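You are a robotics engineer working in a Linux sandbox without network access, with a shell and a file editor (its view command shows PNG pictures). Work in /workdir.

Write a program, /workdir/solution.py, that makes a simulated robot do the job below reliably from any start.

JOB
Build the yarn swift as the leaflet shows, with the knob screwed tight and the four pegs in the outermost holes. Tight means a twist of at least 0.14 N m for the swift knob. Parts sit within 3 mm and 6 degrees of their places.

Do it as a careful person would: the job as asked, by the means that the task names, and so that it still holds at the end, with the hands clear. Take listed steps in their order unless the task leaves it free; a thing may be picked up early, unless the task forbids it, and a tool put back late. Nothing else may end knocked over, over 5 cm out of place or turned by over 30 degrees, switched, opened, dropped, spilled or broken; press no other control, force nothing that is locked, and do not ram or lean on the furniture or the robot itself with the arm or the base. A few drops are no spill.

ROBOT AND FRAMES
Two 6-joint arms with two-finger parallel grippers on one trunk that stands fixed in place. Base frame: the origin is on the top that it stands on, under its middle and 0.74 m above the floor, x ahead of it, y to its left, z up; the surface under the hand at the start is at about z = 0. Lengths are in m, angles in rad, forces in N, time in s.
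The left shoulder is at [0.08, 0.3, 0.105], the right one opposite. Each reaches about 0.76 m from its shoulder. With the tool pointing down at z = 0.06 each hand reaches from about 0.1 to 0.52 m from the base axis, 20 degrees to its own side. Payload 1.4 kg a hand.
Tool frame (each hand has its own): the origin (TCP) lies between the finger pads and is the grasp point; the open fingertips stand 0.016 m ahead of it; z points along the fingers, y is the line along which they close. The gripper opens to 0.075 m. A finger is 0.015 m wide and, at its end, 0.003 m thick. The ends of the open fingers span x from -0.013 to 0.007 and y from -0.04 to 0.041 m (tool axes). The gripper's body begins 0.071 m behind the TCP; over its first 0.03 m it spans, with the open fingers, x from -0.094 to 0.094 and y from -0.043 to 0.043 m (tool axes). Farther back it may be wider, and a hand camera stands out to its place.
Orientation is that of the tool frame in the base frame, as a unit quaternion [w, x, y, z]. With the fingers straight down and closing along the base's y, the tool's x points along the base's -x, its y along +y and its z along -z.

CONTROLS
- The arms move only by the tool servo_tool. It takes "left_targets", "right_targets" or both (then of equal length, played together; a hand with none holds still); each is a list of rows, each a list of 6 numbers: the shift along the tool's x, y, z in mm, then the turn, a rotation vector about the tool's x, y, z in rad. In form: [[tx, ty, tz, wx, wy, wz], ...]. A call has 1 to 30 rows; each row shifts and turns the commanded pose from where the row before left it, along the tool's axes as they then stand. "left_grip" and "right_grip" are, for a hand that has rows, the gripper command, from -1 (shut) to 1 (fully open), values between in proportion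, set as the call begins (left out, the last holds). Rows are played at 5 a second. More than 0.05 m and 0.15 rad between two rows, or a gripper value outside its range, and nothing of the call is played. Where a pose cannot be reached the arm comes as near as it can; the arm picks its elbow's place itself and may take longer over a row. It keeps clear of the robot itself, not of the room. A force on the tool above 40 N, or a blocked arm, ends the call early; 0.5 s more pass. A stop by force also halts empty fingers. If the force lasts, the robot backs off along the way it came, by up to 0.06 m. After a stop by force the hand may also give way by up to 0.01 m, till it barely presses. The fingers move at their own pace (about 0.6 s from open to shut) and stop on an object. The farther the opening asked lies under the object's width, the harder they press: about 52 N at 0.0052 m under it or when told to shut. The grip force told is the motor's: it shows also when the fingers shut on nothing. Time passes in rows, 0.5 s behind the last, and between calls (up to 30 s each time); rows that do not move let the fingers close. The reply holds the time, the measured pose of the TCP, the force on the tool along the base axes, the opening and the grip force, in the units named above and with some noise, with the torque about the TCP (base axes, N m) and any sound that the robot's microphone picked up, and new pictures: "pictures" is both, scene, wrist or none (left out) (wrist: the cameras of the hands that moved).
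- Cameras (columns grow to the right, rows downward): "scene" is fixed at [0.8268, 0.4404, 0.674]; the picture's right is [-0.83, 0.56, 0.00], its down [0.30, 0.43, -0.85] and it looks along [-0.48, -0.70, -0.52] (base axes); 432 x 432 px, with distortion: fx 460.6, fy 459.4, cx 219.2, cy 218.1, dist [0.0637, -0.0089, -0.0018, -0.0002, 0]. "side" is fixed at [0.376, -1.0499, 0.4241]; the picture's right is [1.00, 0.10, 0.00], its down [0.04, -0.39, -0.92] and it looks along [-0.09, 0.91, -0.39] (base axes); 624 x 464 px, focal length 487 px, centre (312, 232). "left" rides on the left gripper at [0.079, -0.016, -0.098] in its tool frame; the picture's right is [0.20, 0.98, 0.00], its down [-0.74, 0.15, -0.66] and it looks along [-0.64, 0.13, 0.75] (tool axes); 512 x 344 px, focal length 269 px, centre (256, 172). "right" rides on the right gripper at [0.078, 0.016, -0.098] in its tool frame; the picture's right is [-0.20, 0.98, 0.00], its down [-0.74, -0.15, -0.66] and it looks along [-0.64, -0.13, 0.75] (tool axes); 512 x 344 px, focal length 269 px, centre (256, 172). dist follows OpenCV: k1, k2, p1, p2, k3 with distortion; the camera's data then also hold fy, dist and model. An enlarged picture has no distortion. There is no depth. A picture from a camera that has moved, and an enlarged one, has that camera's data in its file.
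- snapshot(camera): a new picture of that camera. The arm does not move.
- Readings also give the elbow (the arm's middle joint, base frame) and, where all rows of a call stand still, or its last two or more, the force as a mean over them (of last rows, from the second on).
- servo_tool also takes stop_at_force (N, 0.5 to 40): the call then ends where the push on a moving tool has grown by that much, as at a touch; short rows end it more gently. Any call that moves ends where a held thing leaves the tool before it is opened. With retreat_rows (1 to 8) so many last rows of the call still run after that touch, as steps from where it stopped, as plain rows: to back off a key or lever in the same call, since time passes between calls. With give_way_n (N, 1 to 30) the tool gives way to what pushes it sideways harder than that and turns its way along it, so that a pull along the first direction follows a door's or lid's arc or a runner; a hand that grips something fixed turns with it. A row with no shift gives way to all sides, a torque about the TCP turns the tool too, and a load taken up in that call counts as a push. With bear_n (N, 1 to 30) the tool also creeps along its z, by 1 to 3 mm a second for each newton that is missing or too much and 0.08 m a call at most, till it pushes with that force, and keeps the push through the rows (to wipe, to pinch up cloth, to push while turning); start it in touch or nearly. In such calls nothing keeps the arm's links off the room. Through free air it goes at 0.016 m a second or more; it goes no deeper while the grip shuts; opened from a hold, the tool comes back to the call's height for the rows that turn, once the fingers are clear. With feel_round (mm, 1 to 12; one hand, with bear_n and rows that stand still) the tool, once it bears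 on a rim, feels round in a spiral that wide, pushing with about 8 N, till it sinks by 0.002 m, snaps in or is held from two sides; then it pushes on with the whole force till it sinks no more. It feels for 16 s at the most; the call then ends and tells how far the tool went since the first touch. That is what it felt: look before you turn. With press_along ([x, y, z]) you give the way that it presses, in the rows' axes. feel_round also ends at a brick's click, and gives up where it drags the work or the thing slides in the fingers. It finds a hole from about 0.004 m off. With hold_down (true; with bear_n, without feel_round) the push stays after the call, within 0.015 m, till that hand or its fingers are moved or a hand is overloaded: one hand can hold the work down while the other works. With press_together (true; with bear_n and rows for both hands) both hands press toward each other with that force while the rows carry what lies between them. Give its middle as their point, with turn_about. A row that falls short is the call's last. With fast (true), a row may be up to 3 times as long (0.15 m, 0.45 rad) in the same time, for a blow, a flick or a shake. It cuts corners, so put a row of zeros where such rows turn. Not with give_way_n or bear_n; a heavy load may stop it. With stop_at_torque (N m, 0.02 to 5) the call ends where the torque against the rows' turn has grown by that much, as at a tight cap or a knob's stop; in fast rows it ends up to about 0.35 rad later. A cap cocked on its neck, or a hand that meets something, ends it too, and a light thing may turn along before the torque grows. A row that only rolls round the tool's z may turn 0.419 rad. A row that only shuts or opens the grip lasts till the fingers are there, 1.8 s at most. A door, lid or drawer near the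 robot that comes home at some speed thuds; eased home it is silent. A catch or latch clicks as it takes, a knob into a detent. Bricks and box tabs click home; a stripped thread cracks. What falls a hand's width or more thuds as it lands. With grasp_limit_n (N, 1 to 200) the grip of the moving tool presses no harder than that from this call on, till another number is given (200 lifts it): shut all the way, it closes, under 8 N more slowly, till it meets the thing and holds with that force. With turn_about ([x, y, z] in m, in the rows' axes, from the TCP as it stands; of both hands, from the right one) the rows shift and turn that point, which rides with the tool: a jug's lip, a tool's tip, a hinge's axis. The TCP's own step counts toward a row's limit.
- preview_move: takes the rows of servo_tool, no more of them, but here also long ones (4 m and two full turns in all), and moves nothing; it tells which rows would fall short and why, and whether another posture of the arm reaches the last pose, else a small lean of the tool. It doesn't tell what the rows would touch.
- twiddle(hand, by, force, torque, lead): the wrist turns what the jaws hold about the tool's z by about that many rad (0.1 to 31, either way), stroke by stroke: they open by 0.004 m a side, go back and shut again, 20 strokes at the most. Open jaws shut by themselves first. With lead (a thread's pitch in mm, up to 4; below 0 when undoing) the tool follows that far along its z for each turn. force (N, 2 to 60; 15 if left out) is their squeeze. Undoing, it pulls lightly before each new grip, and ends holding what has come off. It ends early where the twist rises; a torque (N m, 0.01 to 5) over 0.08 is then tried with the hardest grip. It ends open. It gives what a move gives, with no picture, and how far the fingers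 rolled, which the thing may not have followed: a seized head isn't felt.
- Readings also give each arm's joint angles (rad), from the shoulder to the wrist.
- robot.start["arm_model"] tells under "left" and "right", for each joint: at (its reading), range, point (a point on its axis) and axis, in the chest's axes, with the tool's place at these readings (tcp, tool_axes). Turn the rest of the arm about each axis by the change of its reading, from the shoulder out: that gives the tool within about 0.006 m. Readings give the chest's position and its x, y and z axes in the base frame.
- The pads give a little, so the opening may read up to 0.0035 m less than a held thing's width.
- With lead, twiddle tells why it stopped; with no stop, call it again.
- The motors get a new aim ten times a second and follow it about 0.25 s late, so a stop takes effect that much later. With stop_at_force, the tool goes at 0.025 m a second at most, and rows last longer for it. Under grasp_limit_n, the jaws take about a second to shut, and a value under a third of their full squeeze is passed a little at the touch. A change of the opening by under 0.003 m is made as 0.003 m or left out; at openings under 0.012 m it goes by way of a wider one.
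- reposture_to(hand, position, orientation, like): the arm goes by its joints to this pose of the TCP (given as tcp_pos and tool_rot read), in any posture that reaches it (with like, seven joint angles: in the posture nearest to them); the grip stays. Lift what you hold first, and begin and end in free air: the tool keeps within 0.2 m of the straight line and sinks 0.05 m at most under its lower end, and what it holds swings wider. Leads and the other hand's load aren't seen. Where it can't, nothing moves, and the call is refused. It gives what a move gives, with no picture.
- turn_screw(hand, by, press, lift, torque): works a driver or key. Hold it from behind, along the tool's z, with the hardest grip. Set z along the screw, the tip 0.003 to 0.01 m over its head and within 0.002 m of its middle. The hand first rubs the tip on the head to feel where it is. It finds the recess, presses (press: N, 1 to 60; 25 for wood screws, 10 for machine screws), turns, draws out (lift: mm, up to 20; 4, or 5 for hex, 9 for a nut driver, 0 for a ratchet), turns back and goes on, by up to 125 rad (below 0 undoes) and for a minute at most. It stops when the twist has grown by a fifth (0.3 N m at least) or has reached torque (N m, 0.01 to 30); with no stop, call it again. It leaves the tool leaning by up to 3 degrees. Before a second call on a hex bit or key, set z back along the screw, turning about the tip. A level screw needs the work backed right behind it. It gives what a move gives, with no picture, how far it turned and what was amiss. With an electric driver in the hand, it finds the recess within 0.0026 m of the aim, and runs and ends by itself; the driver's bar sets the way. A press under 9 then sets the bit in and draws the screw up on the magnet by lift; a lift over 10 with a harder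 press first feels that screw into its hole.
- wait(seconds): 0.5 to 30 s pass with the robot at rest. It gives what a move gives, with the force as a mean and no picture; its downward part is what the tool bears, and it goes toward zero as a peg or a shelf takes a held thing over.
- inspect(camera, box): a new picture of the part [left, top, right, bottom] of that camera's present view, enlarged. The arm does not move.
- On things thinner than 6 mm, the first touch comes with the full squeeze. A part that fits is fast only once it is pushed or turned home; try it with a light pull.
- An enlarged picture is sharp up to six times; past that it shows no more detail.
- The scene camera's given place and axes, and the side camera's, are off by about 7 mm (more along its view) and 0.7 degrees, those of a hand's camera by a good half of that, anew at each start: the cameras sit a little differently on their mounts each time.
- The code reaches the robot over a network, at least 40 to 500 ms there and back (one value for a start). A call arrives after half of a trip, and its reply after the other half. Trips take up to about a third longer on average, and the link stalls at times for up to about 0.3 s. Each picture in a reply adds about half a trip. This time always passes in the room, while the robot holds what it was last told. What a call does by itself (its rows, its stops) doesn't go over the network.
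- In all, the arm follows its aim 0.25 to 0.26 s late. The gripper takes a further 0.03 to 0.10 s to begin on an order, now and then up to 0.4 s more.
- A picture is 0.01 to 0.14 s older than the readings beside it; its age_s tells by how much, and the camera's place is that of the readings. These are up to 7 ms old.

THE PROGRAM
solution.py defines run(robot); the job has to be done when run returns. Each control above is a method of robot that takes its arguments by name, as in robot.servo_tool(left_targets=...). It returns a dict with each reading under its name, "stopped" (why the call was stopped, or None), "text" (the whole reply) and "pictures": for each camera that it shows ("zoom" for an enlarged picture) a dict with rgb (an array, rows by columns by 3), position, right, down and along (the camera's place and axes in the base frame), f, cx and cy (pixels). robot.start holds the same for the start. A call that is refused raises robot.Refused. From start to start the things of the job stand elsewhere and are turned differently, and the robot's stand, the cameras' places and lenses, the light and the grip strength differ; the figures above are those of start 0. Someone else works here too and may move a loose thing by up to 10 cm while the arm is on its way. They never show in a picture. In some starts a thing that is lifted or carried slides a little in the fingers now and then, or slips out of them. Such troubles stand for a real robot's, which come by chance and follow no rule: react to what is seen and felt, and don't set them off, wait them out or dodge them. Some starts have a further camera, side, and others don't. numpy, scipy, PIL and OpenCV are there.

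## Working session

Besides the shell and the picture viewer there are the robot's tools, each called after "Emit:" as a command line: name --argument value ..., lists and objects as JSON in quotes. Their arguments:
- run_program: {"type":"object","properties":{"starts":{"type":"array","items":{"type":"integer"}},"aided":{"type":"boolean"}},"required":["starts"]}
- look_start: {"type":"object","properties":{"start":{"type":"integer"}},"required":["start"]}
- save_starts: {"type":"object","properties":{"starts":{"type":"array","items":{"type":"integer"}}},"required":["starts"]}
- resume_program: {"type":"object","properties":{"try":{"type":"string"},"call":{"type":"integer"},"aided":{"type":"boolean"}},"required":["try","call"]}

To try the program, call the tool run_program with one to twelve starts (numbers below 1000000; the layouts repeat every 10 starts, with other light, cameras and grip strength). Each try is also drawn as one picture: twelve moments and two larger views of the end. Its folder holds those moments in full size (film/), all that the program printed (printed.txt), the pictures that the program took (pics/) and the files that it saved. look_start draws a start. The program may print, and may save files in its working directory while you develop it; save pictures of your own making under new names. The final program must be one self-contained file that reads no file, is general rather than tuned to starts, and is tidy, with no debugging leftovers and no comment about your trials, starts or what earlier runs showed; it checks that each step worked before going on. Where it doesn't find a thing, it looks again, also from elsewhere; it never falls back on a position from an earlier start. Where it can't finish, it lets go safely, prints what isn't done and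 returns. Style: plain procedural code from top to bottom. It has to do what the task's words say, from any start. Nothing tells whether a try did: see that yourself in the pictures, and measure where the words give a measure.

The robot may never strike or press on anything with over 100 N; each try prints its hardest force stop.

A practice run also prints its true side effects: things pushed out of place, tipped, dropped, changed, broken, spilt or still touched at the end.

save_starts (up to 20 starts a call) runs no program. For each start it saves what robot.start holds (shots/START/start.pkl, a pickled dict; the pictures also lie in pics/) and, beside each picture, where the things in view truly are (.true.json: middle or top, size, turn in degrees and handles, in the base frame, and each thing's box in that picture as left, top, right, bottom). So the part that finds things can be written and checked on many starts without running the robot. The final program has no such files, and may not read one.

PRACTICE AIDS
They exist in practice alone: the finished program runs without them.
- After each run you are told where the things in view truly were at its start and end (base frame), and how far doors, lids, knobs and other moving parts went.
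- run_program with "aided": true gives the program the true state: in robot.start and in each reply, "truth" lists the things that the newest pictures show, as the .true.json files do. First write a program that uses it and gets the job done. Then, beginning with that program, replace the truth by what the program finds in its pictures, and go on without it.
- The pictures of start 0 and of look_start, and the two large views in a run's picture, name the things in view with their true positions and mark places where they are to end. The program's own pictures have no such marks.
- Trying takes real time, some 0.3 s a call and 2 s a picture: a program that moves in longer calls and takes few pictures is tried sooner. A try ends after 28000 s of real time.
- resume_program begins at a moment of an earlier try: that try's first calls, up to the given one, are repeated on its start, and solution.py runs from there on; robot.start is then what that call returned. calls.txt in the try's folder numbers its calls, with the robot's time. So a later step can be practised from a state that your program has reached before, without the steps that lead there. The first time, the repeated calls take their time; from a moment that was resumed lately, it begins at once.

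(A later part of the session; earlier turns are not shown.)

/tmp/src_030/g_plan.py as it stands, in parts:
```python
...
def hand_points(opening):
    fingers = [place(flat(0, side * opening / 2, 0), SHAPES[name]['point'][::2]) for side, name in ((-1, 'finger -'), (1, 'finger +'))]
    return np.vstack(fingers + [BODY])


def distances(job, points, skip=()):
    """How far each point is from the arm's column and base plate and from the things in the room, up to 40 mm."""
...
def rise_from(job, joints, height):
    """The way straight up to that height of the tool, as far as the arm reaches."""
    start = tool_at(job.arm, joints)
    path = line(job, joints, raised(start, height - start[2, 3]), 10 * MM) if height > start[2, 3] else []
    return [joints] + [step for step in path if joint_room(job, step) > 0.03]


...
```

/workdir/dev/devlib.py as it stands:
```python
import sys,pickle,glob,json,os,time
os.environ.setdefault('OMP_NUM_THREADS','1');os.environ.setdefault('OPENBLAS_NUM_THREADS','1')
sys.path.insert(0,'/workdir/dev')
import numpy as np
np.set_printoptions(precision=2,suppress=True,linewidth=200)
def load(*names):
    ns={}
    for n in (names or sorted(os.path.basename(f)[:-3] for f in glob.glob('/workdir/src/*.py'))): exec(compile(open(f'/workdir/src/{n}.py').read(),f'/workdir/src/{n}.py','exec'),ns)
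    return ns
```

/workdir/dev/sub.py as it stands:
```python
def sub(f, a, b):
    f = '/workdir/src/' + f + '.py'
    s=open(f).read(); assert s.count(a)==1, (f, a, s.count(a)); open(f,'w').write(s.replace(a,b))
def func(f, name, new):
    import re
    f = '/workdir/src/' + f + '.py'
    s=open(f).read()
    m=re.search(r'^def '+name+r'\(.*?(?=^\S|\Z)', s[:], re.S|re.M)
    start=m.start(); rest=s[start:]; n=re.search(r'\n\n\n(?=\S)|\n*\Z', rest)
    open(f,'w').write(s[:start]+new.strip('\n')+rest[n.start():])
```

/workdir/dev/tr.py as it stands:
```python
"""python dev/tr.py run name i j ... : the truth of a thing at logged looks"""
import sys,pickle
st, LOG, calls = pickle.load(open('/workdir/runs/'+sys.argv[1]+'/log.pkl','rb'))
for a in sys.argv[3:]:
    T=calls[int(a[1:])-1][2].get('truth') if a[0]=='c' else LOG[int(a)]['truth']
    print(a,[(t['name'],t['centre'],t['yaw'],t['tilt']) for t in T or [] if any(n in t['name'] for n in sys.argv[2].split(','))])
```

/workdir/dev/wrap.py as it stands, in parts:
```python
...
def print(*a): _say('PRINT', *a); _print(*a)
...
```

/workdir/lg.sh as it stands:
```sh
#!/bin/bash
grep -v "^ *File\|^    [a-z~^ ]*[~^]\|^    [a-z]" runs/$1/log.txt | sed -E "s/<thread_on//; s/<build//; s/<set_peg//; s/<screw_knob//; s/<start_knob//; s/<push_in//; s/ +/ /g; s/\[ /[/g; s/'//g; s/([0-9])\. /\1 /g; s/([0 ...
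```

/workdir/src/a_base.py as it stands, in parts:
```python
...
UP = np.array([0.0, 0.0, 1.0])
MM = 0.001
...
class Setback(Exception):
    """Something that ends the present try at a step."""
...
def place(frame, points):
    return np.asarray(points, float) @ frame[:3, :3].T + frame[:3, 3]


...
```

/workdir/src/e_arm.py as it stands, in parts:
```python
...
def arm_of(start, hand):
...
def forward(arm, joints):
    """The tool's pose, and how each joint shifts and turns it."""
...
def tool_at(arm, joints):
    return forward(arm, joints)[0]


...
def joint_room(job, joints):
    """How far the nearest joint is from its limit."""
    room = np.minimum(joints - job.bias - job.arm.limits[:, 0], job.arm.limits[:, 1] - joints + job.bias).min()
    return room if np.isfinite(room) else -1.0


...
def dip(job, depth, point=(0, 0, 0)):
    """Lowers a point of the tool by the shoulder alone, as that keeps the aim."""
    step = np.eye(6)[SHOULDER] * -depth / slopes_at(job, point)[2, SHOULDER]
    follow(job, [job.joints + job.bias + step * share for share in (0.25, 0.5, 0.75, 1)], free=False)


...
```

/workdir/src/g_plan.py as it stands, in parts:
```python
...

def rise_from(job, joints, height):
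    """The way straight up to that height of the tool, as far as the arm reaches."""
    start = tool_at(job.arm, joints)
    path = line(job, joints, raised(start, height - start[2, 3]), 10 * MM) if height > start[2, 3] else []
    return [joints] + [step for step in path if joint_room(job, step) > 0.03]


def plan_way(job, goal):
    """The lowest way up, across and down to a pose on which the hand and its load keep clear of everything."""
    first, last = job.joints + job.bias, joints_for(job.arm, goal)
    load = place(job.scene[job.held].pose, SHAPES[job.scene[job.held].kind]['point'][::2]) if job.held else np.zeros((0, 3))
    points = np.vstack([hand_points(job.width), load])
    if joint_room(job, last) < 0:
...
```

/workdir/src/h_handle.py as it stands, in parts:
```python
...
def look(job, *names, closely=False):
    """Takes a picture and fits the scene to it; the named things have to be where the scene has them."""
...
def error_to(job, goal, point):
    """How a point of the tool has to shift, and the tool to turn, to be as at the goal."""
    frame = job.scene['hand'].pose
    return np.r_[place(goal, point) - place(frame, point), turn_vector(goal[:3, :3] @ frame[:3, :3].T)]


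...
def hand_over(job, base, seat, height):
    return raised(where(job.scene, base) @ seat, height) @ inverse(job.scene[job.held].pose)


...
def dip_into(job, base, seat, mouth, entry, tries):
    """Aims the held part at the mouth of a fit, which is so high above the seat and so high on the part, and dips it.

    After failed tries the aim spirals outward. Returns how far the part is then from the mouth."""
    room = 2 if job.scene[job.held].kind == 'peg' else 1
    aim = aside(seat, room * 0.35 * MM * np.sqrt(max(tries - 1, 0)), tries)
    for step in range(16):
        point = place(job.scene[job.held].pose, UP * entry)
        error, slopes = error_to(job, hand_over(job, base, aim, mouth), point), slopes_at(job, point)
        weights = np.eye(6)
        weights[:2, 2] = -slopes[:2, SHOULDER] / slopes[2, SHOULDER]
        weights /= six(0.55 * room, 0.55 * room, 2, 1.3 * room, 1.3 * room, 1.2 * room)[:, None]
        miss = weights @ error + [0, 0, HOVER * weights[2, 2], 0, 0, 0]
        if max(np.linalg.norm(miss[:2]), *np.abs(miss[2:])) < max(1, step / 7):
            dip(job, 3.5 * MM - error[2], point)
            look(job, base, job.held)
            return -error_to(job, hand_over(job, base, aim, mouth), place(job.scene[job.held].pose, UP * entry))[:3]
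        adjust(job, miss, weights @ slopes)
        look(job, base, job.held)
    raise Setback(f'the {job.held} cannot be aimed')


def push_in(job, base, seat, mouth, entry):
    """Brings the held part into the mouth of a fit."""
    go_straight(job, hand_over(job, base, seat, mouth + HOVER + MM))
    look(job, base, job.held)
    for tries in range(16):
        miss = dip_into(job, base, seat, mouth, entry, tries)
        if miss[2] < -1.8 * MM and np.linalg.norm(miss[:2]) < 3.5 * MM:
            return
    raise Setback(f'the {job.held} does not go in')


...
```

Emit:
run_program --starts '[1,14,12,16]' --aided true

```text
start 1: the program ran to its end; ended at 1034 s after 522 calls; force stops 0; side effects: none; picture: runs/032_start1/film.png
truly, at the start (base frame, m): swift foot middle [0.233, -0.35, 0.038], turned 90.0 degrees; cross foot middle [0.258, -0.59, 0.018], turned -180.0 degrees; nylon spacer middle [0.178, -0.515, 0.014], turned -90.0 degrees; swift arm middle [0.363, -0.335, 0.017], turned 90.0 degrees; swift arm middle [0.426, -0.335, 0.017], turned 90.0 degrees; yarn peg middle [0.388, -0.075, 0.056], turned -90.0 degrees; yarn peg middle [0.333, -0.075, 0.056], turned -90.0 degrees; yarn peg middle [0.278, -0.075, 0.056], turned -90.0 degrees; yarn peg middle [0.223, -0.075, 0.056], turned -90.0 degrees; swift knob middle [0.208, -0.175, 0.02], turned -90.0 degrees; swift parts board middle [0.288, -0.35, 0.013], turned 90.0 degrees
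truly, at the end (base frame, m): swift foot middle [0.243, -0.308, 0.038], turned -140.0 degrees; cross foot middle [0.243, -0.308, 0.018], turned 132.0 degrees; nylon spacer middle [0.242, -0.307, 0.034], turned -34.0 degrees; swift arm middle [0.242, -0.307, 0.049], turned 42.0 degrees; swift arm middle [0.243, -0.307, 0.049], turned 133.0 degrees; yarn peg middle [0.377, -0.187, 0.088], turned -109.0 degrees; yarn peg middle [0.121, -0.175, 0.088], turned -48.0 degrees; yarn peg middle [0.365, -0.44, 0.088], turned -167.0 degrees; yarn peg middle [0.109, -0.427, 0.088], turned 161.0 degrees; swift knob middle [0.243, -0.308, 0.071], turned -35.0 degrees; swift parts board middle [0.288, -0.35, 0.013], turned 90.0 degrees; yarn swift leaflet middle [-0.14, -0.317, 0.133], turned 96.0 degrees; red napkin middle [0.155, -0.774, 0.022], its own corners [[0.244, -0.859, 0.019], [0.245, -0.694, 0.004], [0.076, -0.693, 0.031], [0.08, -0.859, 0.039]], 42% lying open; napkin tray middle [0.073, -0.775, 0.02], turned 90.0 degrees; blue napkin middle [-0.01, -0.777, 0.021], its own corners [[0.064, -0.859, 0.004], [0.067, -0.695, 0.042], [-0.095, -0.691, 0.029], [-0.075, -0.859, 0.004]], 40% lying open
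the move was stopped: stopped in row 7 (right hand): the held thing left the tool; the commanded pose is now the measured one
the swift is built

start 14: the program ran to its end; ended at 1069 s after 551 calls; force stops 0; side effects: none; picture: runs/032_start14/film.png
truly, at the start (base frame, m): swift foot middle [0.233, -0.3, 0.038], turned 90.0 degrees; cross foot middle [0.258, -0.54, 0.018], turned -180.0 degrees; nylon spacer middle [0.178, -0.465, 0.014], turned -90.0 degrees; swift arm middle [0.363, -0.285, 0.017], turned 90.0 degrees; swift arm middle [0.426, -0.285, 0.017], turned 90.0 degrees; yarn peg middle [0.388, -0.025, 0.056], turned -90.0 degrees; yarn peg middle [0.333, -0.025, 0.056], turned -90.0 degrees; yarn peg middle [0.278, -0.025, 0.056], turned -90.0 degrees; yarn peg middle [0.223, -0.025, 0.056], turned -90.0 degrees; swift knob middle [0.208, -0.125, 0.02], turned -90.0 degrees; swift parts board middle [0.288, -0.3, 0.013], turned 90.0 degrees; crate sign middle [0.179, 0.09, -0.203], turned 90.0 degrees; cross wall middle [0.211, -0.07, -0.217], turned 90.0 degrees
truly, at the end (base frame, m): swift foot middle [0.23, -0.305, 0.038], turned 40.0 degrees; cross foot middle [0.23, -0.304, 0.018], turned 131.0 degrees; nylon spacer middle [0.229, -0.304, 0.034], turned -34.0 degrees; swift arm middle [0.23, -0.304, 0.049], turned 42.0 degrees; swift arm middle [0.23, -0.304, 0.049], turned 132.0 degrees; yarn peg middle [0.364, -0.183, 0.088], turned -108.0 degrees; yarn peg middle [0.111, -0.17, 0.088], turned -63.0 degrees; yarn peg middle [0.35, -0.439, 0.088], turned 177.0 degrees; yarn peg middle [0.097, -0.425, 0.088], turned 147.0 degrees; swift knob middle [0.23, -0.305, 0.071], turned -36.0 degrees;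 swift parts board middle [0.288, -0.3, 0.013], turned 90.0 degrees; yarn swift leaflet middle [-0.139, -0.277, 0.133], turned 91.0 degrees; red napkin middle [0.155, -0.724, 0.022], its own corners [[0.244, -0.809, 0.019], [0.245, -0.644, 0.004], [0.076, -0.643, 0.031], [0.08, -0.809, 0.039]], 42% lying open; napkin tray middle [0.073, -0.725, 0.02], turned 90.0 degrees; blue napkin middle [-0.01, -0.727, 0.021], its own corners [[0.064, -0.809, 0.004], [0.067, -0.645, 0.042], [-0.095, -0.641, 0.029], [-0.075, -0.809, 0.004]], 40% lying open; mast knob middle [0.168, -0.43, -0.244], turned -90.0 degrees
the cross foot is not where it was
the swift is built

start 12: the program ran to its end; ended at 1104 s after 538 calls; force stops 0; side effects: none; picture: runs/032_start12/film.png
truly, at the start (base frame, m): swift foot middle [0.233, -0.3, 0.038], turned 90.0 degrees; cross foot middle [0.258, -0.54, 0.018], turned -180.0 degrees; nylon spacer middle [0.178, -0.465, 0.014], turned -90.0 degrees; swift arm middle [0.363, -0.285, 0.017], turned 90.0 degrees; swift arm middle [0.426, -0.285, 0.017], turned 90.0 degrees; yarn peg middle [0.388, -0.025, 0.056], turned -90.0 degrees; yarn peg middle [0.333, -0.025, 0.056], turned -90.0 degrees; yarn peg middle [0.278, -0.025, 0.056], turned -90.0 degrees; yarn peg middle [0.223, -0.025, 0.056], turned -90.0 degrees; swift knob middle [0.208, -0.125, 0.02], turned -90.0 degrees; swift parts board middle [0.288, -0.3, 0.013], turned 90.0 degrees; crate sign middle [0.179, 0.09, -0.203], turned 90.0 degrees; cross wall middle [0.211, -0.07, -0.217], turned 90.0 degrees
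truly, at the end (base frame, m): swift foot middle [0.229, -0.305, 0.038], turned 39.0 degrees; cross foot middle [0.229, -0.305, 0.018], turned 129.0 degrees; nylon spacer middle [0.229, -0.305, 0.034], turned -34.0 degrees; swift arm middle [0.229, -0.305, 0.049], turned 38.0 degrees; swift arm middle [0.229, -0.305, 0.049], turned 130.0 degrees; yarn peg middle [0.371, -0.194, 0.088], turned -113.0 degrees; yarn peg middle [0.114, -0.166, 0.088], turned -65.0 degrees; yarn peg middle [0.344, -0.443, 0.088], turned -170.0 degrees; yarn peg middle [0.087, -0.416, 0.088], turned 127.0 degrees; swift knob middle [0.229, -0.305, 0.071], turned -36.0 degrees; swift parts board middle [0.288, -0.3, 0.013], turned 90.0 degrees; yarn swift leaflet middle [-0.143, -0.288, 0.133], turned 98.0 degrees; red napkin middle [0.155, -0.724, 0.022], its own corners [[0.244, -0.809, 0.019], [0.245, -0.644, 0.004], [0.076, -0.643, 0.031], [0.08, -0.809, 0.039]], 42% lying open; napkin tray middle [0.073, -0.725, 0.02], turned 90.0 degrees; blue napkin middle [-0.01, -0.727, 0.021], its own corners [[0.064, -0.809, 0.004], [0.067, -0.645, 0.042], [-0.095, -0.641, 0.029], [-0.075, -0.809, 0.004]], 40% lying open; mast knob middle [0.168, -0.43, -0.244], turned -90.0 degrees
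there is no clear way
the swift is built

start 16: the program ran to its end; ended at 1409 s after 684 calls; force stops 0; side effects: none; picture: runs/032_start16/film.png
truly, at the start (base frame, m): swift foot middle [0.233, -0.35, 0.038], turned 90.0 degrees; cross foot middle [0.258, -0.59, 0.018], turned -180.0 degrees; nylon spacer middle [0.178, -0.515, 0.014], turned -90.0 degrees; swift arm middle [0.363, -0.335, 0.017], turned 90.0 degrees; swift arm middle [0.426, -0.335, 0.017], turned 90.0 degrees; yarn peg middle [0.388, -0.075, 0.056], turned -90.0 degrees; yarn peg middle [0.333, -0.075, 0.056], turned -90.0 degrees; yarn peg middle [0.278, -0.075, 0.056], turned -90.0 degrees; yarn peg middle [0.223, -0.075, 0.056], turned -90.0 degrees; swift knob middle [0.208, -0.175, 0.02], turned -90.0 degrees; swift parts board middle [0.288, -0.35, 0.013], turned 90.0 degrees
truly, at the end (base frame, m): swift foot middle [0.228, -0.328, 0.038], turned 126.0 degrees; cross foot middle [0.228, -0.328, 0.018], turned -142.0 degrees; nylon spacer middle [0.227, -0.328, 0.034], turned -53.0 degrees; swift arm middle [0.228, -0.328, 0.049], turned 125.0 degrees; swift arm middle [0.228, -0.328, 0.049], turned 36.0 degrees; yarn peg middle [0.374, -0.222, 0.088], turned -114.0 degrees; yarn peg middle [0.124, -0.181, 0.088], turned -70.0 degrees; yarn peg middle [0.332, -0.474, 0.088], turned 170.0 degrees; yarn peg middle [0.082, -0.433, 0.088], turned 156.0 degrees; swift knob middle [0.228, -0.328, 0.071], turned -128.0 degrees; swift parts board middle [0.288, -0.35, 0.013], turned 90.0 degrees; yarn swift leaflet middle [-0.141, -0.301, 0.133], turned 92.0 degrees; red napkin middle [0.155, -0.774, 0.022], its own corners [[0.244, -0.859, 0.019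], [0.245, -0.694, 0.004], [0.076, -0.693, 0.031], [0.08, -0.859, 0.039]], 42% lying open; napkin tray middle [0.073, -0.775, 0.02], turned 90.0 degrees; blue napkin middle [-0.01, -0.777, 0.021], its own corners [[0.064, -0.859, 0.004], [0.067, -0.695, 0.042], [-0.095, -0.691, 0.029], [-0.075, -0.859, 0.004]], 40% lying open
the peg 3 does not go in
the swift is built
```

```bash
cd /workdir; python dev/sm.py 032; ./lg.sh 032_start16 150 | grep -v weigh | awk '/peg 3/,/does not go in/' | head -90; ./lg.sh 032_start12 150 | grep -v weigh | grep -B6 -A3 "no clear way"; ./lg.sh 032_start14 150 | grep -v weigh | grep -B3 -A6 "not where"
```

```text
032_start1 S13s; foot#4; crossf#11 d4 l13; spacer#35 d2 l6; <<STOP servo_tool stopped in row 7 (right hand): the held thing left the tool; the commanded pose is now the mea>>; <<PRINT the move was stopped: stopped in row 7 (right hand): the held thing left the tool; the commanded pose is>>; S11s; lowera#54 d2 l4; uppera#67 d3 l3; knob#80 d1 r20; peg4#111 d2 l3; peg3#123 d9 l2; peg2#141 d5 l2; peg1#155 d3 l2; S9s(1.3); <<PRINT the swift is built>>; Fmax 11.0 T [0.28, 0.28, 0.23, 0.4]
032_start12 S13s; foot#4; crossf#11 d1 l8; spacer#27 d2 l6; lowera#42 d2 l3; uppera#54 d2 l3; knob#66 d2 r21; peg4#99 d3 l2; <<PRINT there is no clear way>>; S12s(2.5); peg4#111 d3 l2; peg3#123 d4 l3; peg2#137 d3 l2; S10s(2.6) ALIGN1; S10s(-0.1); <<PRINT the swift is built>>; Fmax 6.0 T [0.29, 0.31, 0.32, 0.57]
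032_start14 S13s; foot#4; <<PRINT the cross foot is not where it was>>; S11s; crossf#12 d3 l7; spacer#29 d2 l6; lowera#44 d2 l5; uppera#58 d1 l9; knob#75 d4 r20; peg4#109 d12 l3; peg3#131 d3 l2; peg2#143 d5 l2; peg1#157 d6 l2; S10s(1.2); <<PRINT the swift is built>>; Fmax 9.0 T [0.31, 0.33, 0.33, 0.47]
032_start16 S13s; foot#4; crossf#11 d5 l7; spacer#30 d1 l6; lowera#44 d3 l4; uppera#58 d3 l18; knob#86 d2 r22; peg4#120 d1 l3; peg3#131 d54; <<PRINT the peg 3 does not go in>>; peg3#187 d2 l2; S11s(-1.3); peg4#198 d6 l2; peg3#213 d3 l3; peg2#226 d6 l2; S10s(-1.9); <<PRINT the swift is built>>; Fmax 10.0 T [0.33, 0.32, 0.33, 0.41]
#130 c409 pick [peg 3] w15.0 F[0 0 -2] g[2.3 -0.0 0.3 0.2 0.1 0.5] 
#131 c412 carry_to [peg 3] w15.0 F[2 0 1] [-0.1 -5.1 30.0 0.2 0.4 -1.7] 
#132 c414 push_in [peg 3] w15.0 F[0 0 2] [-3.3 0.0 17.5 -0.1 0.2 0.2] 
#133 c416 dip_into [peg 3] w15.0 F[0 -1 2] [1.0 0.3 18.6 -0.0 -0.5 0.2] try0 
#134 c418 dip_into [peg 3] w15.0 F[-1 0 2] [0.3 0.0 14.2 -0.4 0.2 0.2] try0 
#135 c420 dip_into [peg 3] w15.0 F[3 -3 1] [-1.2 -0.2 15.5 -0.4 -0.3 0.2] try1 
#136 c422 dip_into [peg 3] w15.0 F[-0 -2 -2] [-1.7 -0.2 16.1 -0.4 -0.4 0.3] try1 
#137 c424 dip_into [peg 3] w15.0 F[1 -1 -3] [0.7 -0.6 19.1 -0.4 -0.6 0.6] try1 
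#138 c426 dip_into [peg 3] w15.0 F[-3 2 -2] [-0.6 -0.5 14.5 -0.7 0.0 0.6] try1 
#139 c428 dip_into [peg 3] w15.0 F[0 -0 -2] [0.9 -0.2 19.1 -0.4 -0.6 0.7] try2 
#140 c430 dip_into [peg 3] w15.0 F[-5 2 -1] [0.1 -0.5 14.3 -0.8 0.2 0.7] try2 
#141 c432 dip_into [peg 3] w15.0 F[-0 -0 -3] [-0.6 1.1 15.7 -0.4 0.1 -0.1] try3 {lower arm: (53, 0.5), foot: (53, 0.5), peg 3: (30, 0.5)}
#142 c434 dip_into [peg 3] w15.0 F[0 -0 -2] [2.1 0.7 18.9 -0.3 -0.6 0.5] try3 
#143 c436 dip_into [peg 3] w15.0 F[0 -2 -2] [1.4 0.9 19.1 -0.2 -0.6 -0.0] try3 
#144 c438 dip_into [peg 3] w15.0 F[-3 1 -1] [-0.0 0.9 14.8 -0.6 0.1 -0.1] try3 {lower arm: (54, 0.5), foot: (54, 0.5), peg 3: (30, 0.5)}
#145 c440 dip_into [peg 3] w15.0 F[2 -1 -1] [1.2 0.7 19.7 -0.3 -0.5 0.1] try4 
#146 c442 dip_into [peg 3] w15.0 F[-1 0 0] [1.3 0.7 19.7 -0.3 -0.5 0.1] try4 
#147 c444 dip_into [peg 3] w15.0 F[-3 1 -2] [-0.8 -0.0 19.3 -0.5 -0.1 0.1] try4 
#148 c446 dip_into [peg 3] w15.0 F[-2 2 -0] [-1.3 -0.4 15.1 -0.8 0.5 0.1] try4 
#149 c448 dip_into [peg 3] w15.0 F[1 -0 -2] [1.7 -0.3 17.1 -0.8 -0.2 0.4] try5 
#150 c450 dip_into [peg 3] w15.0 F[-2 1 0] [3.6 -0.8 16.5 -1.1 -0.3 0.3] try5 
#151 c452 dip_into [peg 3] w15.0 F[1 -1 -1] [-1.8 1.0 16.6 -0.3 0.4 0.1] try6 
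#152 c454 dip_into [peg 3] w15.0 F[-1 0 -2] [-2.2 1.6 17.4 -0.2 0.3 -0.1 ] try6 {peg 3: (30, 0.5)}
#153 c456 dip_into [peg 3] w15.0 F[0 -0 -2] [2.4 2.7 19.5 -0.0 -0.2 0.5 ] try6 
#154 c458 dip_into [peg 3] w15.0 F[-2 1 -1] [0.3 1.4 19.0 -0.3 0.0 0.7] try6 
#155 c460 dip_into [peg 3] w15.0 F[-3 2 -1] [-0.7 0.3 14.8 -0.6 0.8 0.6] try6 
#156 c462 dip_into [peg 3] w15.0 F[0 -1 -2] [-1.2 -1.8 17.2 -1.0 0.6 0.4] try7 {peg 3: (23, 0.5)}
#157 c464 dip_into [peg 3] w15.0 F[-4 1 -1] [-1.3 -2.5 15.5 -1.3 1.0 0.5] try7 
#158 c466 dip_into [peg 3] w15.0 F[-0 1 -2] [0.1 2.0 17.6 -0.1 0.5 -0.0] try8 {lower arm: (62, 0.5), foot: (62, 0.5)}
#159 c468 dip_into [peg 3] w15.0 F[-1 -1 -2] [4.9 1.2 18.2 -0.4 -0.4 -0.3] try8 
#160 c470 dip_into [peg 3] w15.0 F[1 -2 -0] [3.0 1.0 18.6 -0.3 -0.1 -0.7] try8 {lower arm: (71, 0.5), foot: (71, 0.5)}
#161 c472 dip_into [peg 3] w15.0 F[-3 1 -2] [2.3 0.2 16.3 -0.6 0.3 -0.9] try8 {lower arm: (69, 0.5), foot: (69, 0.5)}
#162 c474 dip_into [peg 3] w15.0 F[5 -2 2] [-2.4 0.4 16.4 -0.4 0.7 0.0] try9 
#163 c476 dip_into [peg 3] w15.0 F[-2 1 2] [-1.8 0.1 15.0 -0.6 1.0 0.3] try9 
#164 c478 dip_into [peg 3] w15.0 F[3 -1 1] [-1.0 -0.6 15.1 -0.9 0.5 0.4] try10 
#165 c480 dip_into [peg 3] w15.0 F[5 -0 1] [1.1 -2.1 18.6 -1.1 -0.4 0.2] try10 
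#166 c482 dip_into [peg 3] w15.0 F[1 -1 2] [1.1 -2.9 16.1 -1.5 -0.1 0.2] try10 
#167 c484 dip_into [peg 3] w15.0 F[3 -2 0] [-1.2 1.1 16.1 -0.2 0.3 -0.0] try11 
#168 c486 dip_into [peg 3] w15.0 F[0 0 -2] [2.1 2.4 19.2 0.1 -0.2 -0.3] try11 
#169 c488 dip_into [peg 3] w15.0 F[4 -3 2] [-0.7 1.6 16.7 0.0 0.0 -0.5] try11 {lower arm: (61, 0.5), foot: (61, 0.5), peg 3: (30, 0.6)}
#170 c490 dip_into [peg 3] w15.0 F[-1 0 -3] [1.3 2.2 18.7 0.1 -0.2 -0.4] try11 {lower arm: (63, 0.5), foot: (63, 0.5)}
#171 c492 dip_into [peg 3] w15.0 F[-3 1 -0] [1.4 2.0 16.7 0 0.1 -0.7] try11 {lower arm: (63, 0.5), foot: (63, 0.5)}
#172 c494 dip_into [peg 3] w15.0 F[-0 0 -3] [-4.0 -1.3 17.4 -0.6 0.8 0.5] try12 
#173 c496 dip_into [peg 3] w15.0 F[0 0 -2] [-2.1 -0.2 16.7 -0.7 0.2 0.9] try12 
#174 c498 dip_into [peg 3] w15.0 F[-3 1 -1] [-1.1 0.0 15.4 -0.6 0.2 0.9] try12 
#175 c500 dip_into [peg 3] w15.0 F[-4 2 -2] [5.2 -0.0 19.8 -0.6 -0.4 -0.2] try13 
#176 c502 dip_into [peg 3] w15.0 F[-3 1 -2] [3.5 -0.8 19.7 -0.8 -0.2 -0.6] try13 
#177 c504 dip_into [peg 3] w15.0 F[-4 2 -1] [2.3 -1.3 15.6 -1.1 0.8 -0.7] try13 {lower arm: (64, 0.5), foot: (64, 0.5)}
#178 c506 dip_into [peg 3] w15.0 F[4 -2 2] [-2.3 0.7 16.7 -0.3 1.1 -0.4 ] try14 
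#179 c508 dip_into [peg 3] w15.0 F[-0 -0 -1] [-1.7 4.0 19.8 0.5 1.0 -0.3] try14 
#180 c510 dip_into [peg 3] w15.0 F[-3 1 -1] [-0.7 2.5 19.7 0.1 0.8 -0.6] try14 
#181 c512 dip_into [peg 3] w15.0 F[-2 1 0] [-1.2 0.9 15.9 -0.4 1.5 -0.7] try14 
#182 c514 dip_into [peg 3] w15.0 F[0 0 -2] [-1.4 0.4 16.0 -1.3 1.1 0.3] try15 
#183 c516 dip_into [peg 3] w15.0 F[1 1 -2] [1.2 -2 17.4 -1.5 0.9 0.9] try15 
#184 c518 dip_into [peg 3] w15.0 F[4 -1 1] [1.6 -1.6 19.7 -1.2 0.6 0.3] try15 
#185 c520 dip_into [peg 3] w15.0 F[4 -1 1] [-0.1 -2.6 17.7 -1.3 0.8 0.3] try15 
#186 c522 dip_into [peg 3] w15.0 F[-1 1 2] [-1.8 -3.8 15.2 -1.6 1.4 0.3] try15 
PRINT the peg 3 does not go in
#187 c525 carry_to<put_back [peg 3] w15.0 F[1 -1 2] [0.5 0.4 30.7 -0.4 -0.7 -0.1] 
#188 c527 push_in<put_back [peg 3] w15.0 F[-0 0 1] [-0.6 0.7 19.9 -0.1 -0.2 0.2] {peg 3: (30, 0.4)}
#189 c529 dip_into [peg 3] w15.0 F[-2 0 1] [-0.1 0.2 18.4 -0.4 -0.1 0.3] try0 {peg 3: (30, 0.3)}
#190 c531 dip_into [peg 3] w15.0 F[-2 0 2] [-0.2 -1.1 13.6 -1.0 0.2 0.2] try0 
#191 c533 lower<put_back [peg 3] w15.0 F[3 4 1] [-0.5 0.9 6.7 -0.1 0.2 0.1] try0 
#192 c535 lower<put_back [peg 3] w15.0 F[0 2 2] [-1.1 0.1 0.6 0.0 0.0 0.0] try0 
#193 c538 let_go<put_back [None] w29.1 F[-1 1 -3] 
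SURVEY c 559 bias [0 -6 -7 -30 16 -26]
SURVEYED 11s [(board, None), (foot, None), (cross foot, foot), (spacer, foot), (lower arm, foot), (upper arm, lower arm), (knob, foot), (rack, None), 
#194 c564 reach_round<pick [None] w36.9 F[-1 -4 -2] g[-21.5 1.6 -66.6 0.3 0.1 -0.2] 
#195 c566 reach_round<pick [None] w36.9 F[-1 1 2] g[-17.3 0.1 -52.4 0.3 0.2 -0.1] 
#196 c569 pick [None] w14.7 F[-1 -1 3] g[1.1 -0.4 0.6 -0.1 -0.0 0.1] 
#197 c571 pick [peg 4] w14.7 F[-1 0 -3] g[1.2 -0.3 0.4 -0.0 0.0 0.1 ] 
#198 c574 carry_to [peg 4] w14.7 F[2 -1 2] [-2.4 -1.1 29.2 0.1 0.5 0.1 ] 
#199 c576 push_in [peg 4] w14.7 F[-0 -1 2] [-0.8 0.3 19.9 0.2 -0.0 0.3] 
#200 c578 dip_into [peg 4] w14.7 F[-0 -2 2] [-1.8 0.2 16.0 -0.1 -0.3 0.5] try0 
#201 c580 dip_into [peg 4] w14.7 F[-5 2 -1] [2.3 -0.2 18.5 -0.3 -0.5 0.5] try0 
#202 c582 dip_into [peg 4] w14.7 F[-4 2 -2] [-1.7 -1.2 17.2 -0.4 0.0 -0.5 ] try0 {peg 4: (29, 0.3)}
#203 c584 dip_into [peg 4] w14.7 F[-4 1 -3] [2.2 0.3 18.9 -0.1 -0.4 -0.6] try0 
#204 c586 dip_into [peg 4] w14.7 F[-2 0 -1] [1.1 0.2 18.8 -0.1 -0.2 -0.6] try0 
#205 c588 dip_into [peg 4] w14.7 F[-3 2 -2] [-1.2 0.3 12.2 -0.5 1.1 -0.5] try0 
#206 c590 lower [peg 4] w14.7 F[5 -1 2] [-0.4 -0.0 2.3 -0.1 0.2 0.1 ] try0 
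#207 c592 lower [peg 4] w14.7 F[4 -2 2] [-0.2 -0.6 -0.1 -0 0.2 -0.1] try0 
#208 c595 let_go [None] w28.8 F[1 0 -2] 
#209 c600 reach_round<pick [None] w37.8 F[4 3 1] g[-20.3 0.5 -62.1 0.7 0.1 -0.1] 
#210 c602 reach_round<pick [None] w37.8 F[4 3 2] g[-18.5 -0.6 -50.8 0.1 0.1 -0.1] 
#211 c605 pick [None] w14.7 F[0 0 2] g[0.1 -0.3 -0.5 -0.1 0.0 -0.0] 
#212 c607 pick [peg 3] w14.7 F[1 -0 -3] g[0.2 -0.1 -0.7 0.0 0.1 -0.1] 
#213 c609 carry_to [peg 3] w14.7 F[3 0 2] [-3.2 1.9 29.4 0.0 -0.6 -0.4] 
#214 c611 push_in [peg 3] w14.7 F[-2 2 2] [1.5 1.3 20.3 0.9 -0.6 0.1] 
#215 c613 dip_into [peg 3] w14.7 F[2 -1 2] [-1.2 0.6 15.3 -0.5 0.6 0.7] try0 
#216 c615 dip_into [peg 3] w14.7 F[-2 2 2] [1.6 0.9 20.2 1.2 -0.4 0.1] try0 {peg 3: (24, 0.4)}
#101 c347 dip_into [peg 4] w14.9 F[-2 -1 2] [0.1 1.7 16.3 -0.8 0.3 -0.2] try0 {peg 4: (21, 0.5)}
#102 c349 dip_into [peg 4] w14.9 F[2 -2 2] [0.3 1.3 18.8 -0.0 -0.1 1.2] try0 
#103 c351 dip_into [peg 4] w14.9 F[-1 -0 1] [0 -0.3 11.4 -3.5 1.1 1.8] try0 
#104 c353 lower [peg 4] w14.9 F[1 -1 3] [0.9 0.3 10.3 0.3 -0.3 -0.2] try0 
#105 c355 lower [peg 4] w14.9 F[0 -0 2] [0.8 0.4 1.8 -0.1 -0.0 0.0] try0 
#106 c358 let_go [None] w29.1 F[-1 1 -3] 
PRINT there is no clear way
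SURVEY c 381 bias [1 -10 9 10 8 44]
SURVEYED 12s [(board, None), (foot, None), (cross foot, foot), (spacer, foot), (lower arm, foot), (upper arm, lower arm), (knob, foot), (rack, None), 
#107 c386 reach_round<pick [None] w36.9 F[-2 -4 -2] g[-23.7 0.1 -68.1 0.1 -0.2 -0.1] 
#5 c40 set_down<set_foot [foot] w35.7 F[1 -1 2] 
#6 c43 let_go<set_down<set_foot [None] w49.8 F[-0 0 -3] 
#7 c47 reach_round<pick [None] w55.7 F[0 0 2] g[-0.0 -2.1 -36.7 -0.0 -0.4 0.3] {board: (217, 0.0), cross foot: (75, 0.0)}
PRINT the cross foot is not where it was
SURVEY c 67 bias [0 -9 -1 -23 -23 29]
SURVEYED 11s [(board, None), (lower arm, None), (upper arm, None), (foot, None), (cross foot, None), (rack, None), (knob, None), (spacer, None), (peg 
#8 c71 reach_round<pick [None] w55.7 F[-7 5 -2] g[4.1 0.0 -34.3 0.0 -0.9 0.7] 
#9 c74 reach_round<pick [None] w55.7 F[1 0 2] g[-0.9 1.1 -19.0 0.0 -0.3 -0.1] 
#10 c77 pick [None] w35.5 F[-3 4 2] g[-1.1 -0.1 -0.4 0.0 -0.0 -0.0] 
#11 c79 pick [cross foot] w35.5 F[0 0 -1] g[-1.3 -0.0 -0.2 0.1 -0.3 -0.1] 
```

```bash
cd /workdir && python dev/tr.py 032_start16 "yarn peg" 133 134 138 140 144 150 155 | sed -E "s/\('yarn peg', \[0\.[0-9]+, -0\.0[0-9]+, 0\.056\], [^)]*\),? ?//g"; python dev/tr.py 032_start14 "cross foot" 6 7 8; python dev/ov.py runs/032_start14 /tmp/o.png 1.5 7 8; python dev/ov.py runs/032_start16 /tmp/o2.png 4 190,20,310,140 133 134 138 140 144 150
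```

```text
133 [('yarn peg', [0.337, -0.472, 0.106], -174.0, 1), ('yarn peg', [0.083, -0.434, 0.088], 155.0, 0)]
134 [('yarn peg', [0.337, -0.472, 0.101], -174.0, 0), ('yarn peg', [0.083, -0.434, 0.088], 155.0, 0)]
138 [('yarn peg', [0.337, -0.472, 0.103], -173.0, 0), ('yarn peg', [0.083, -0.434, 0.088], 155.0, 0)]
140 [('yarn peg', [0.337, -0.472, 0.101], -173.0, 1), ('yarn peg', [0.083, -0.434, 0.088], 155.0, 0)]
144 [('yarn peg', [0.339, -0.472, 0.102], -174.0, 0), ('yarn peg', [0.083, -0.434, 0.088], 155.0, 0)]
150 [('yarn peg', [0.339, -0.475, 0.103], -174.0, 1), ('yarn peg', [0.083, -0.434, 0.088], 155.0, 0)]
155 [('yarn peg', [0.339, -0.471, 0.102], -173.0, 1), ('yarn peg', [0.083, -0.434, 0.088], 155.0, 0)]
6 [('cross foot', [0.258, -0.54, 0.018], -180.0, 180)]
7 [('cross foot', [0.315, -0.592, 0.018], -178.0, 180)]
8 [('cross foot', [0.315, -0.592, 0.018], -178.0, 180)]
```

View /tmp/o.png

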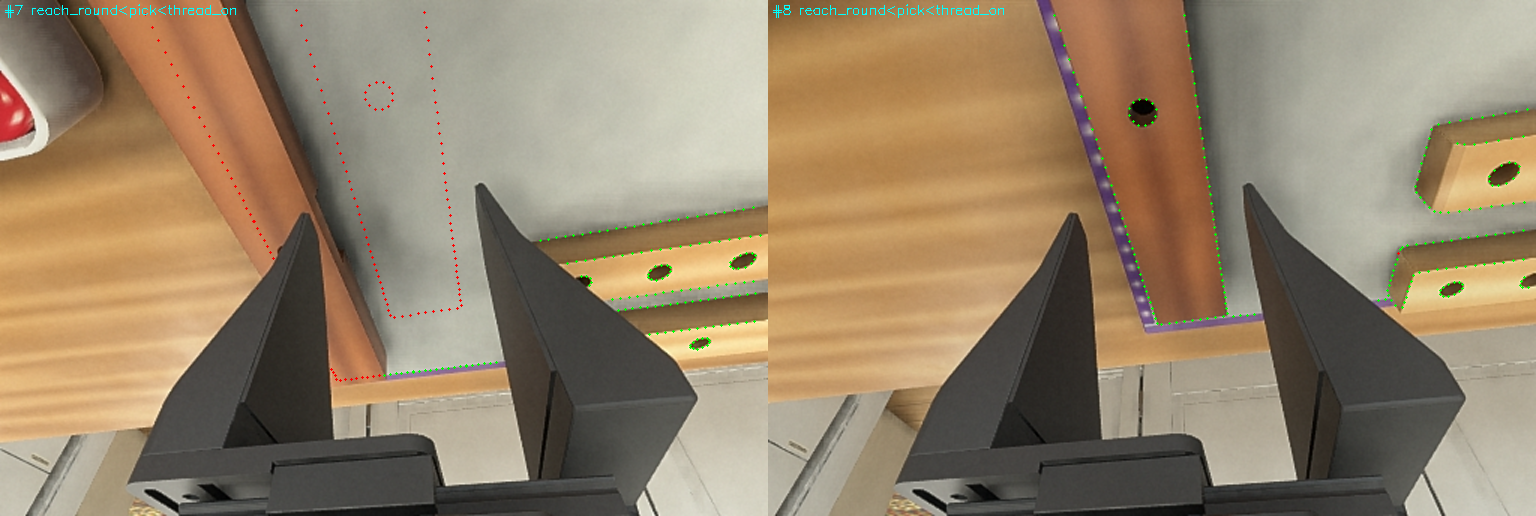

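View /tmp/o2.png

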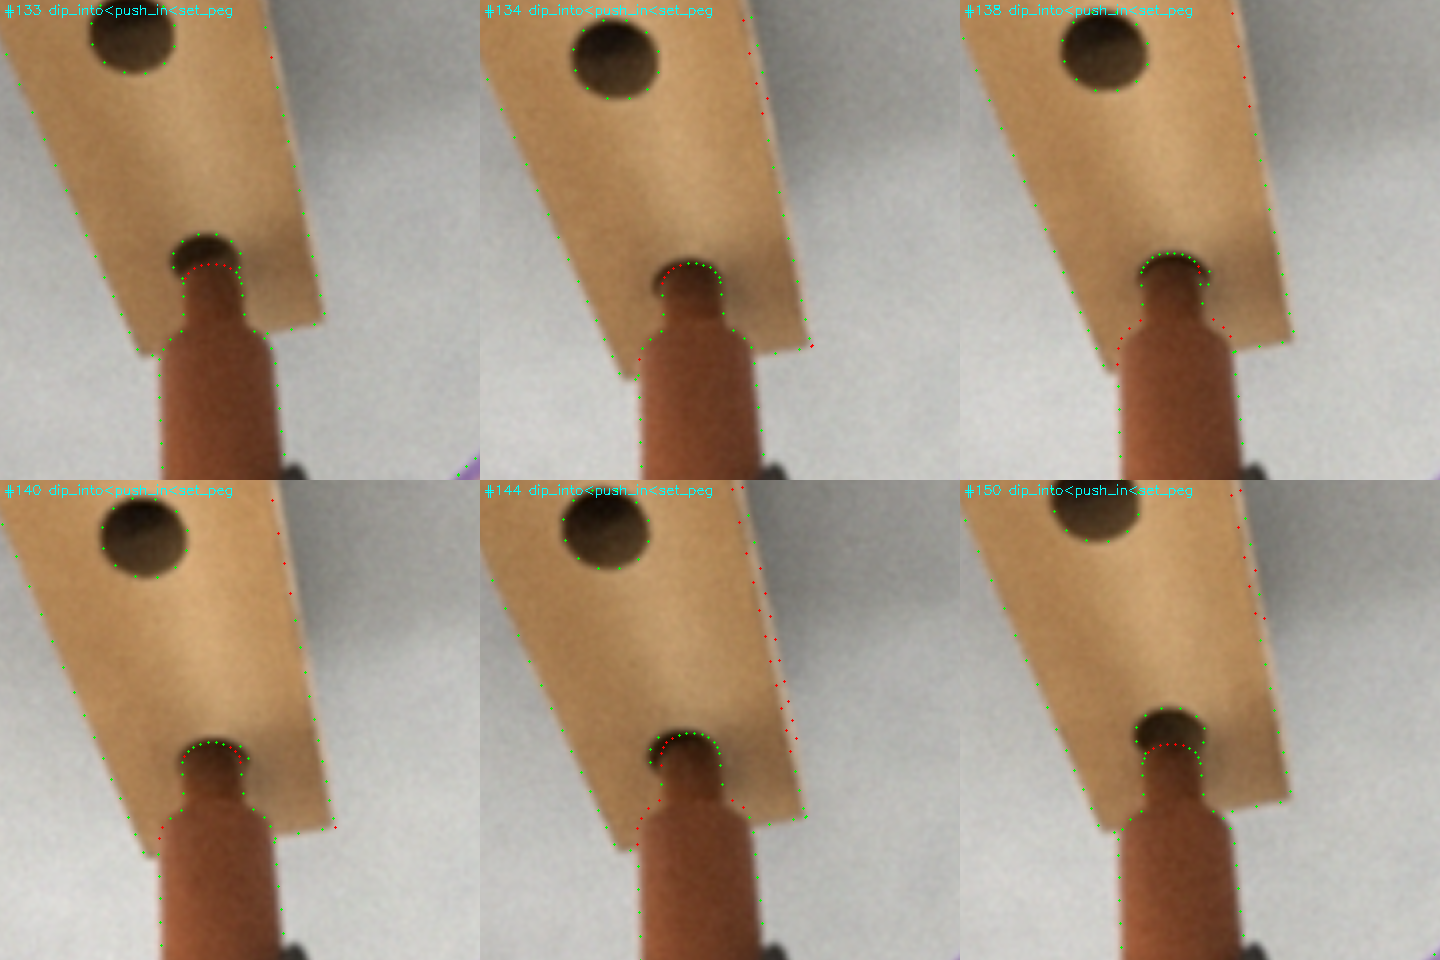

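```bash
cd /workdir && cat > dev/t22.py <<'E'
import sys, pickle, glob; sys.path.insert(0,'/workdir/dev')
from ov import *
st, LOG, calls = pickle.load(open('runs/032_start12/log.pkl','rb')); arm=arm_of(st,'right')
L=LOG[106]
job=SimpleNamespace(arm=arm,scene=L['scene'],**L['extra'])
job.width=0.037
print(job.bias*1000, job.usual_bias*1000)
for b in (job.bias, job.usual_bias):
    job.bias=b
    first=job.joints+job.bias
    print(tool_at(arm,first)[:3,3], first, joint_room(job,first))
    up=rise_from(job,first,0.2)
    for j in up:
        T=tool_at(arm,j); P=place(T,hand_points(job.width)); d=distances(job,P)
        print((T[:3,3]*1000).round(), round(joint_room(job,j),2), round(d.min()*1000,1), (hand_points(job.width)[d.argmin()]*1000).round(), (P[d.argmin()]*1000).round())
print(arm.limits, arm.base)
E
python dev/t22.py
```

```text
[-29.43 -14.14  14.1   -2.25  -9.93   6.6 ] [ -0.1  -11.44  11.26   9.22   5.9   33.83]
[ 0.09 -0.42  0.12] [-1.24 -0.62  2.24  1.41  1.89  1.18] 0.1285686311109433
[  89. -423.  123.] 0.13 6.8 [  1. -18.  -9.] [  80. -407.  132.]
[  89. -423.  133.] 0.09 7.4 [  7. -18.  -0.] [  81. -405.  131.]
[  89. -423.  142.] 0.06 7.7 [ 6. 18.  7.] [ 103. -435.  133.]
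[ 0.09 -0.42  0.12] [-1.21 -0.62  2.24  1.42  1.9   1.2 ] 0.12856863111094333
[  90. -422.  124.] 0.13 6.8 [  1. -18.  -9.] [  81. -406.  132.]
[  90. -422.  133.] 0.1 7.7 [  6. -18.  14.] [  78. -407.  118.]
[  90. -422.  143.] 0.06 7.9 [ 6. 18.  7.] [ 104. -434.  134.]
[[-2.58  3.02]
 [-1.54  2.06]
 [ 0.03  3.05]
 [-1.54  1.54]
 [ 0.03  3.11]
 [-2.06  2.06]] [ 0.06 -0.3   0.  ]
```

```bash
cd /workdir && python - <<'E'
import sys; sys.path.insert(0,'/workdir/dev')
from sub import *
func('g_plan', 'rise_from', '''
def rise_from(job, joints, height):
    """The way straight up to that height of the tool; where the wrist is at its limit, the tool leans as it rises."""
    path, rise = [joints], height - tool_at(job.arm, joints)[2, 3]
    count = int(np.ceil(rise / (10 * MM)))
    for _ in range(count):
        slopes, step = forward(job.arm, path[-1])[1], UP * rise / count
        upright = path[-1] + np.linalg.solve(slopes, np.r_[step, 0, 0, 0])
        leaning = path[-1] + np.r_[np.linalg.solve(slopes[:3, :3], step), 0, 0, 0]
        path.append(upright if joint_room(job, upright) > min(0.05, joint_room(job, leaning)) - 1e-3 else leaning)
    return path
''')
sub('h_handle', '''            dip(job, 3.5 * MM - error[2], point)
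            look(job, base, job.held)
            return -error_to(job, hand_over(job, base, aim, mouth), place(job.scene[job.held].pose, UP * entry))[:3]
''', '''            break
''')
sub('h_handle', '''        look(job, base, job.held)
    raise Setback(f'the {job.held} cannot be aimed')
''', '''        look(job, base, job.held)
    else:
        raise Setback(f'the {job.held} cannot be aimed')
    for _ in range(2):
        dip(job, 3.5 * MM + max(-error[2], 0), point)
        look(job, base, job.held)
        error = error_to(job, hand_over(job, base, aim, mouth), place(job.scene[job.held].pose, UP * entry))
        off = np.linalg.norm(error[:2])
        if error[2] > 1.8 * MM or off > 2 * MM * room:
            break
    return error[2] > 1.8 * MM and off < 3.5 * MM
''')
sub('h_handle', "Returns how far the part is then from the mouth.", "Returns whether the part has entered.")
sub('h_handle', '''    for tries in range(16):
        miss = dip_into(job, base, seat, mouth, entry, tries)
        if miss[2] < -1.8 * MM and np.linalg.norm(miss[:2]) < 3.5 * MM:
            return
    raise Setback(f'the {job.held} does not go in')
''', '''    if not any(dip_into(job, base, seat, mouth, entry, tries) for tries in range(16)):
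        raise Setback(f'the {job.held} does not go in')
''')
E
python dev/t22.py | head -12; ./lg.sh 032_start1 100 | grep -v weigh | sed -n 1,12p; grep -n "uppera\|upper arm" runs/032_start16/log.txt | grep -v weigh | sed -n 5,28p | cut -c1-150
```

```text
[-29.43 -14.14  14.1   -2.25  -9.93   6.6 ] [ -0.1  -11.44  11.26   9.22   5.9   33.83]
[ 0.09 -0.42  0.12] [-1.24 -0.62  2.24  1.41  1.89  1.18] 0.1285686311109433
[  89. -423.  123.] 0.13 6.8 [  1. -18.  -9.] [  80. -407.  132.]
[  89. -423.  133.] 0.09 7.5 [ 7. 18. -0.] [ 105. -433.  131.]
[  89. -423.  142.] 0.06 7.6 [ 6. 18.  7.] [ 103. -435.  133.]
[  88. -423.  152.] 0.06 9.4 [  6. -22.  14.] [  76. -406.  135.]
[  88. -422.  162.] 0.06 14.1 [  6. -18.  14.] [  78. -409.  144.]
[  88. -422.  171.] 0.06 19.0 [  6. -18.  14.] [  78. -410.  153.]
[  88. -421.  181.] 0.06 27.1 [  6. -22.  14.] [  76. -409.  161.]
[  88. -421.  191.] 0.06 36.0 [  6. -22.  14.] [  77. -409.  170.]
[  88. -421.  200.] 0.06 40.0 [  6. -18.  14.] [  79. -412.  180.]
[ 0.09 -0.42  0.12] [-1.21 -0.62  2.24  1.42  1.9   1.2 ] 0.12856863111094333
SURVEY c 19 bias [0 -10 27 72 -18 -39]
SURVEYED 13s [(board, None), (lower arm, None), (upper arm, None), (foot, None), (cross foot, None),
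#0 c23 reach_round<pick<set_foot [None] w56.1 F[-1 -0 2] g[-1.3 1.9 -34.5 -0.5 0.0 0.2] 
#1 c25 reach_round<pick<set_foot [None] w56.1 F[-1 -1 2] g[-0.0 0.7 -19.1 -0.1 -0.0 0.0] 
#2 c28 pick<set_foot [None] w35.7 F[1 0 4] g[0.2 -0.0 0.5 -0.0 -0.0 0.0] 
#3 c30 pick<set_foot [foot] w35.7 F[2 0 -4] g[0.1 -0.0 0.5 -0.0 0.0 0.0] 
#4 c33 carry_to<set_down<set_foot [foot] w35.7 F[-1 -1 1] [4.5 -1.2 15.7 0.0 -0.4 -0.0] 
#5 c36 set_down<set_foot [foot] w35.7 F[2 1 4] 
#6 c39 let_go<set_down<set_foot [None] w49.8 F[-1 -0 -3] 
#7 c44 reach_round<pick [None] w55.6 F[1 0 2] g[0.1 -1.5 -35.9 0.2 -0.4 0.2] 
#8 c46 reach_round<pick [None] w55.6 F[0 -1 2] g[-1.5 -0.1 -20.6 0.2 -0.3 -0.1] 
#9 c50 pick [None] w35.7 F[-1 1 3] g[-0.5 -0.1 0.5 -0.1 -0.4 0.1] 
78:#60 c169 dip_into<push_in<thread_on [upper arm] w29.7 F[-2.  3.  5.] [ 1.32  0.59 22.44  0.19  0.03 -0.53] try0 
79:#61 c171 dip_into<push_in<thread_on [upper arm] w29.7 F[0. 3. 5.] [ 0.66  0.13 22.52  0.22  0.2  -0.76] try0 
80:#62 c173 dip_into<push_in<thread_on [upper arm] w29.7 F[-0.  1.  1.] [-1.96  0.59 13.59  1.64  2.96 -1.17] try0 
81:#63 c175 lower<thread_on<build [upper arm] w29.7 F[ 2.  1. -0.] [-0.3   0.2  13.86 -0.13 -0.35 -0.  ] try0 
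82:#64 c177 lower<thread_on<build [upper arm] w29.7 F[1. 1. 9.] [-0.63  0.14 13.6  -0.29 -0.    0.01] try0 
83:#65 c179 lower<thread_on<build [upper arm] w29.7 F[-4.  2. -1.] [-0.75  0.34 13.61  0.53  0.2  -0.22] try1 
84:#66 c181 lower<thread_on<build [upper arm] w29.7 F[ 2.  1. 10.] [-1.06  0.06 13.65 -0.09  0.59 -0.28] try1 
85:#67 c183 lower<thread_on<build [upper arm] w29.7 F[-1.  2. -4.] [-0.6   0.32 14.11  0.56  0.03 -0.47] try2 
86:#68 c185 lower<thread_on<build [upper arm] w29.7 F[ 3.  1. 10.] [-0.92  0.22 13.65  0.33  0.32 -0.2 ] try2 
87:#69 c187 lower<thread_on<build [upper arm] w29.7 F[ 1. -1. -4.] [-0.48  0.23 13.97  0.09  0.09 -0.12] try3 
88:#70 c189 lower<thread_on<build [upper arm] w29.7 F[2. 0. 8.] [-0.7   0.02 13.63 -0.63  0.66 -0.14] try3 
89:#71 c191 lower<thread_on<build [upper arm] w29.7 F[-1.  3. -4.] [-0.53  0.21 14.29  0.22 -0.19 -0.37] try4 
90:#72 c193 lower<thread_on<build [upper arm] w29.7 F[2. 1. 9.] [-0.8   0.06 13.51  0.1  -0.02 -0.18] try4 
91:#73 c195 lower<thread_on<build [upper arm] w29.7 F[-4. -1. -3.] [-1.01  0.09 13.67  0.52  0.73 -0.14] try5 
92:#74 c197 lower<thread_on<build [upper arm] w29.7 F[ 4. -0.  5.] [-1.   -0.01 13.61 -0.55  0.25 -0.1 ] try5 
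93:#75 c199 lower<thread_on<build [upper arm] w29.7 F[-2.  1. -5.] [-0.59  0.26 14.57 -0.26 -0.03 -0.09] try6 
94:#76 c201 lower<thread_on<build [upper arm] w29.7 F[1. 0. 8.] [-0.74  0.35 13.62 -0.14  0.16 -0.01] try6 
95:#77 c203 lower<thread_on<build [upper arm] w29.7 F[-4.  1. -3.] [-1.17  0.05 11.97  0.71  0.37 -0.33] try7 
96:#78 c205 lower<thread_on<build [upper arm] w29.7 F[ 4. -0. -1.] [-1.56  0.15  5.37  0.52 -0.   -0.21] try7 
97:#79 c207 lower<thread_on<build [upper arm] w29.7 F[1. 0. 5.] [-1.19  0.14  2.86 -0.16  0.76 -0.24] try0 
98:#80 c209 lower<thread_on<build [upper arm] w29.7 F[3. 2. 1.] [-1.31  0.16  3.    0.06  0.38 -0.26] try0 
153:#122 c387 dip_into<push_in<set_peg [peg 4] w15.0 F[-1. -0.  2.] [ 0.1   0.41 11.23  2.44  1.44  0.32] try0 {'upper arm': (76, 0.54)}
154:#123 c389 lower<set_peg<build [peg 4] w15.0 F[ 2. -0.  2.] [-0.53 -0.42 11.42 -0.07  0.27 -0.01] try0 {'upper arm': (77, 0.56)}
155:#124 c391 lower<set_peg<build [peg 4] w15.0 F[ 2. -2.  3.] [-0.24 -0.61  3.98 -0.37 -0.09  0.22] try0 {'upper arm': (78, 0.52), 'knob': (93, 0.48)
```

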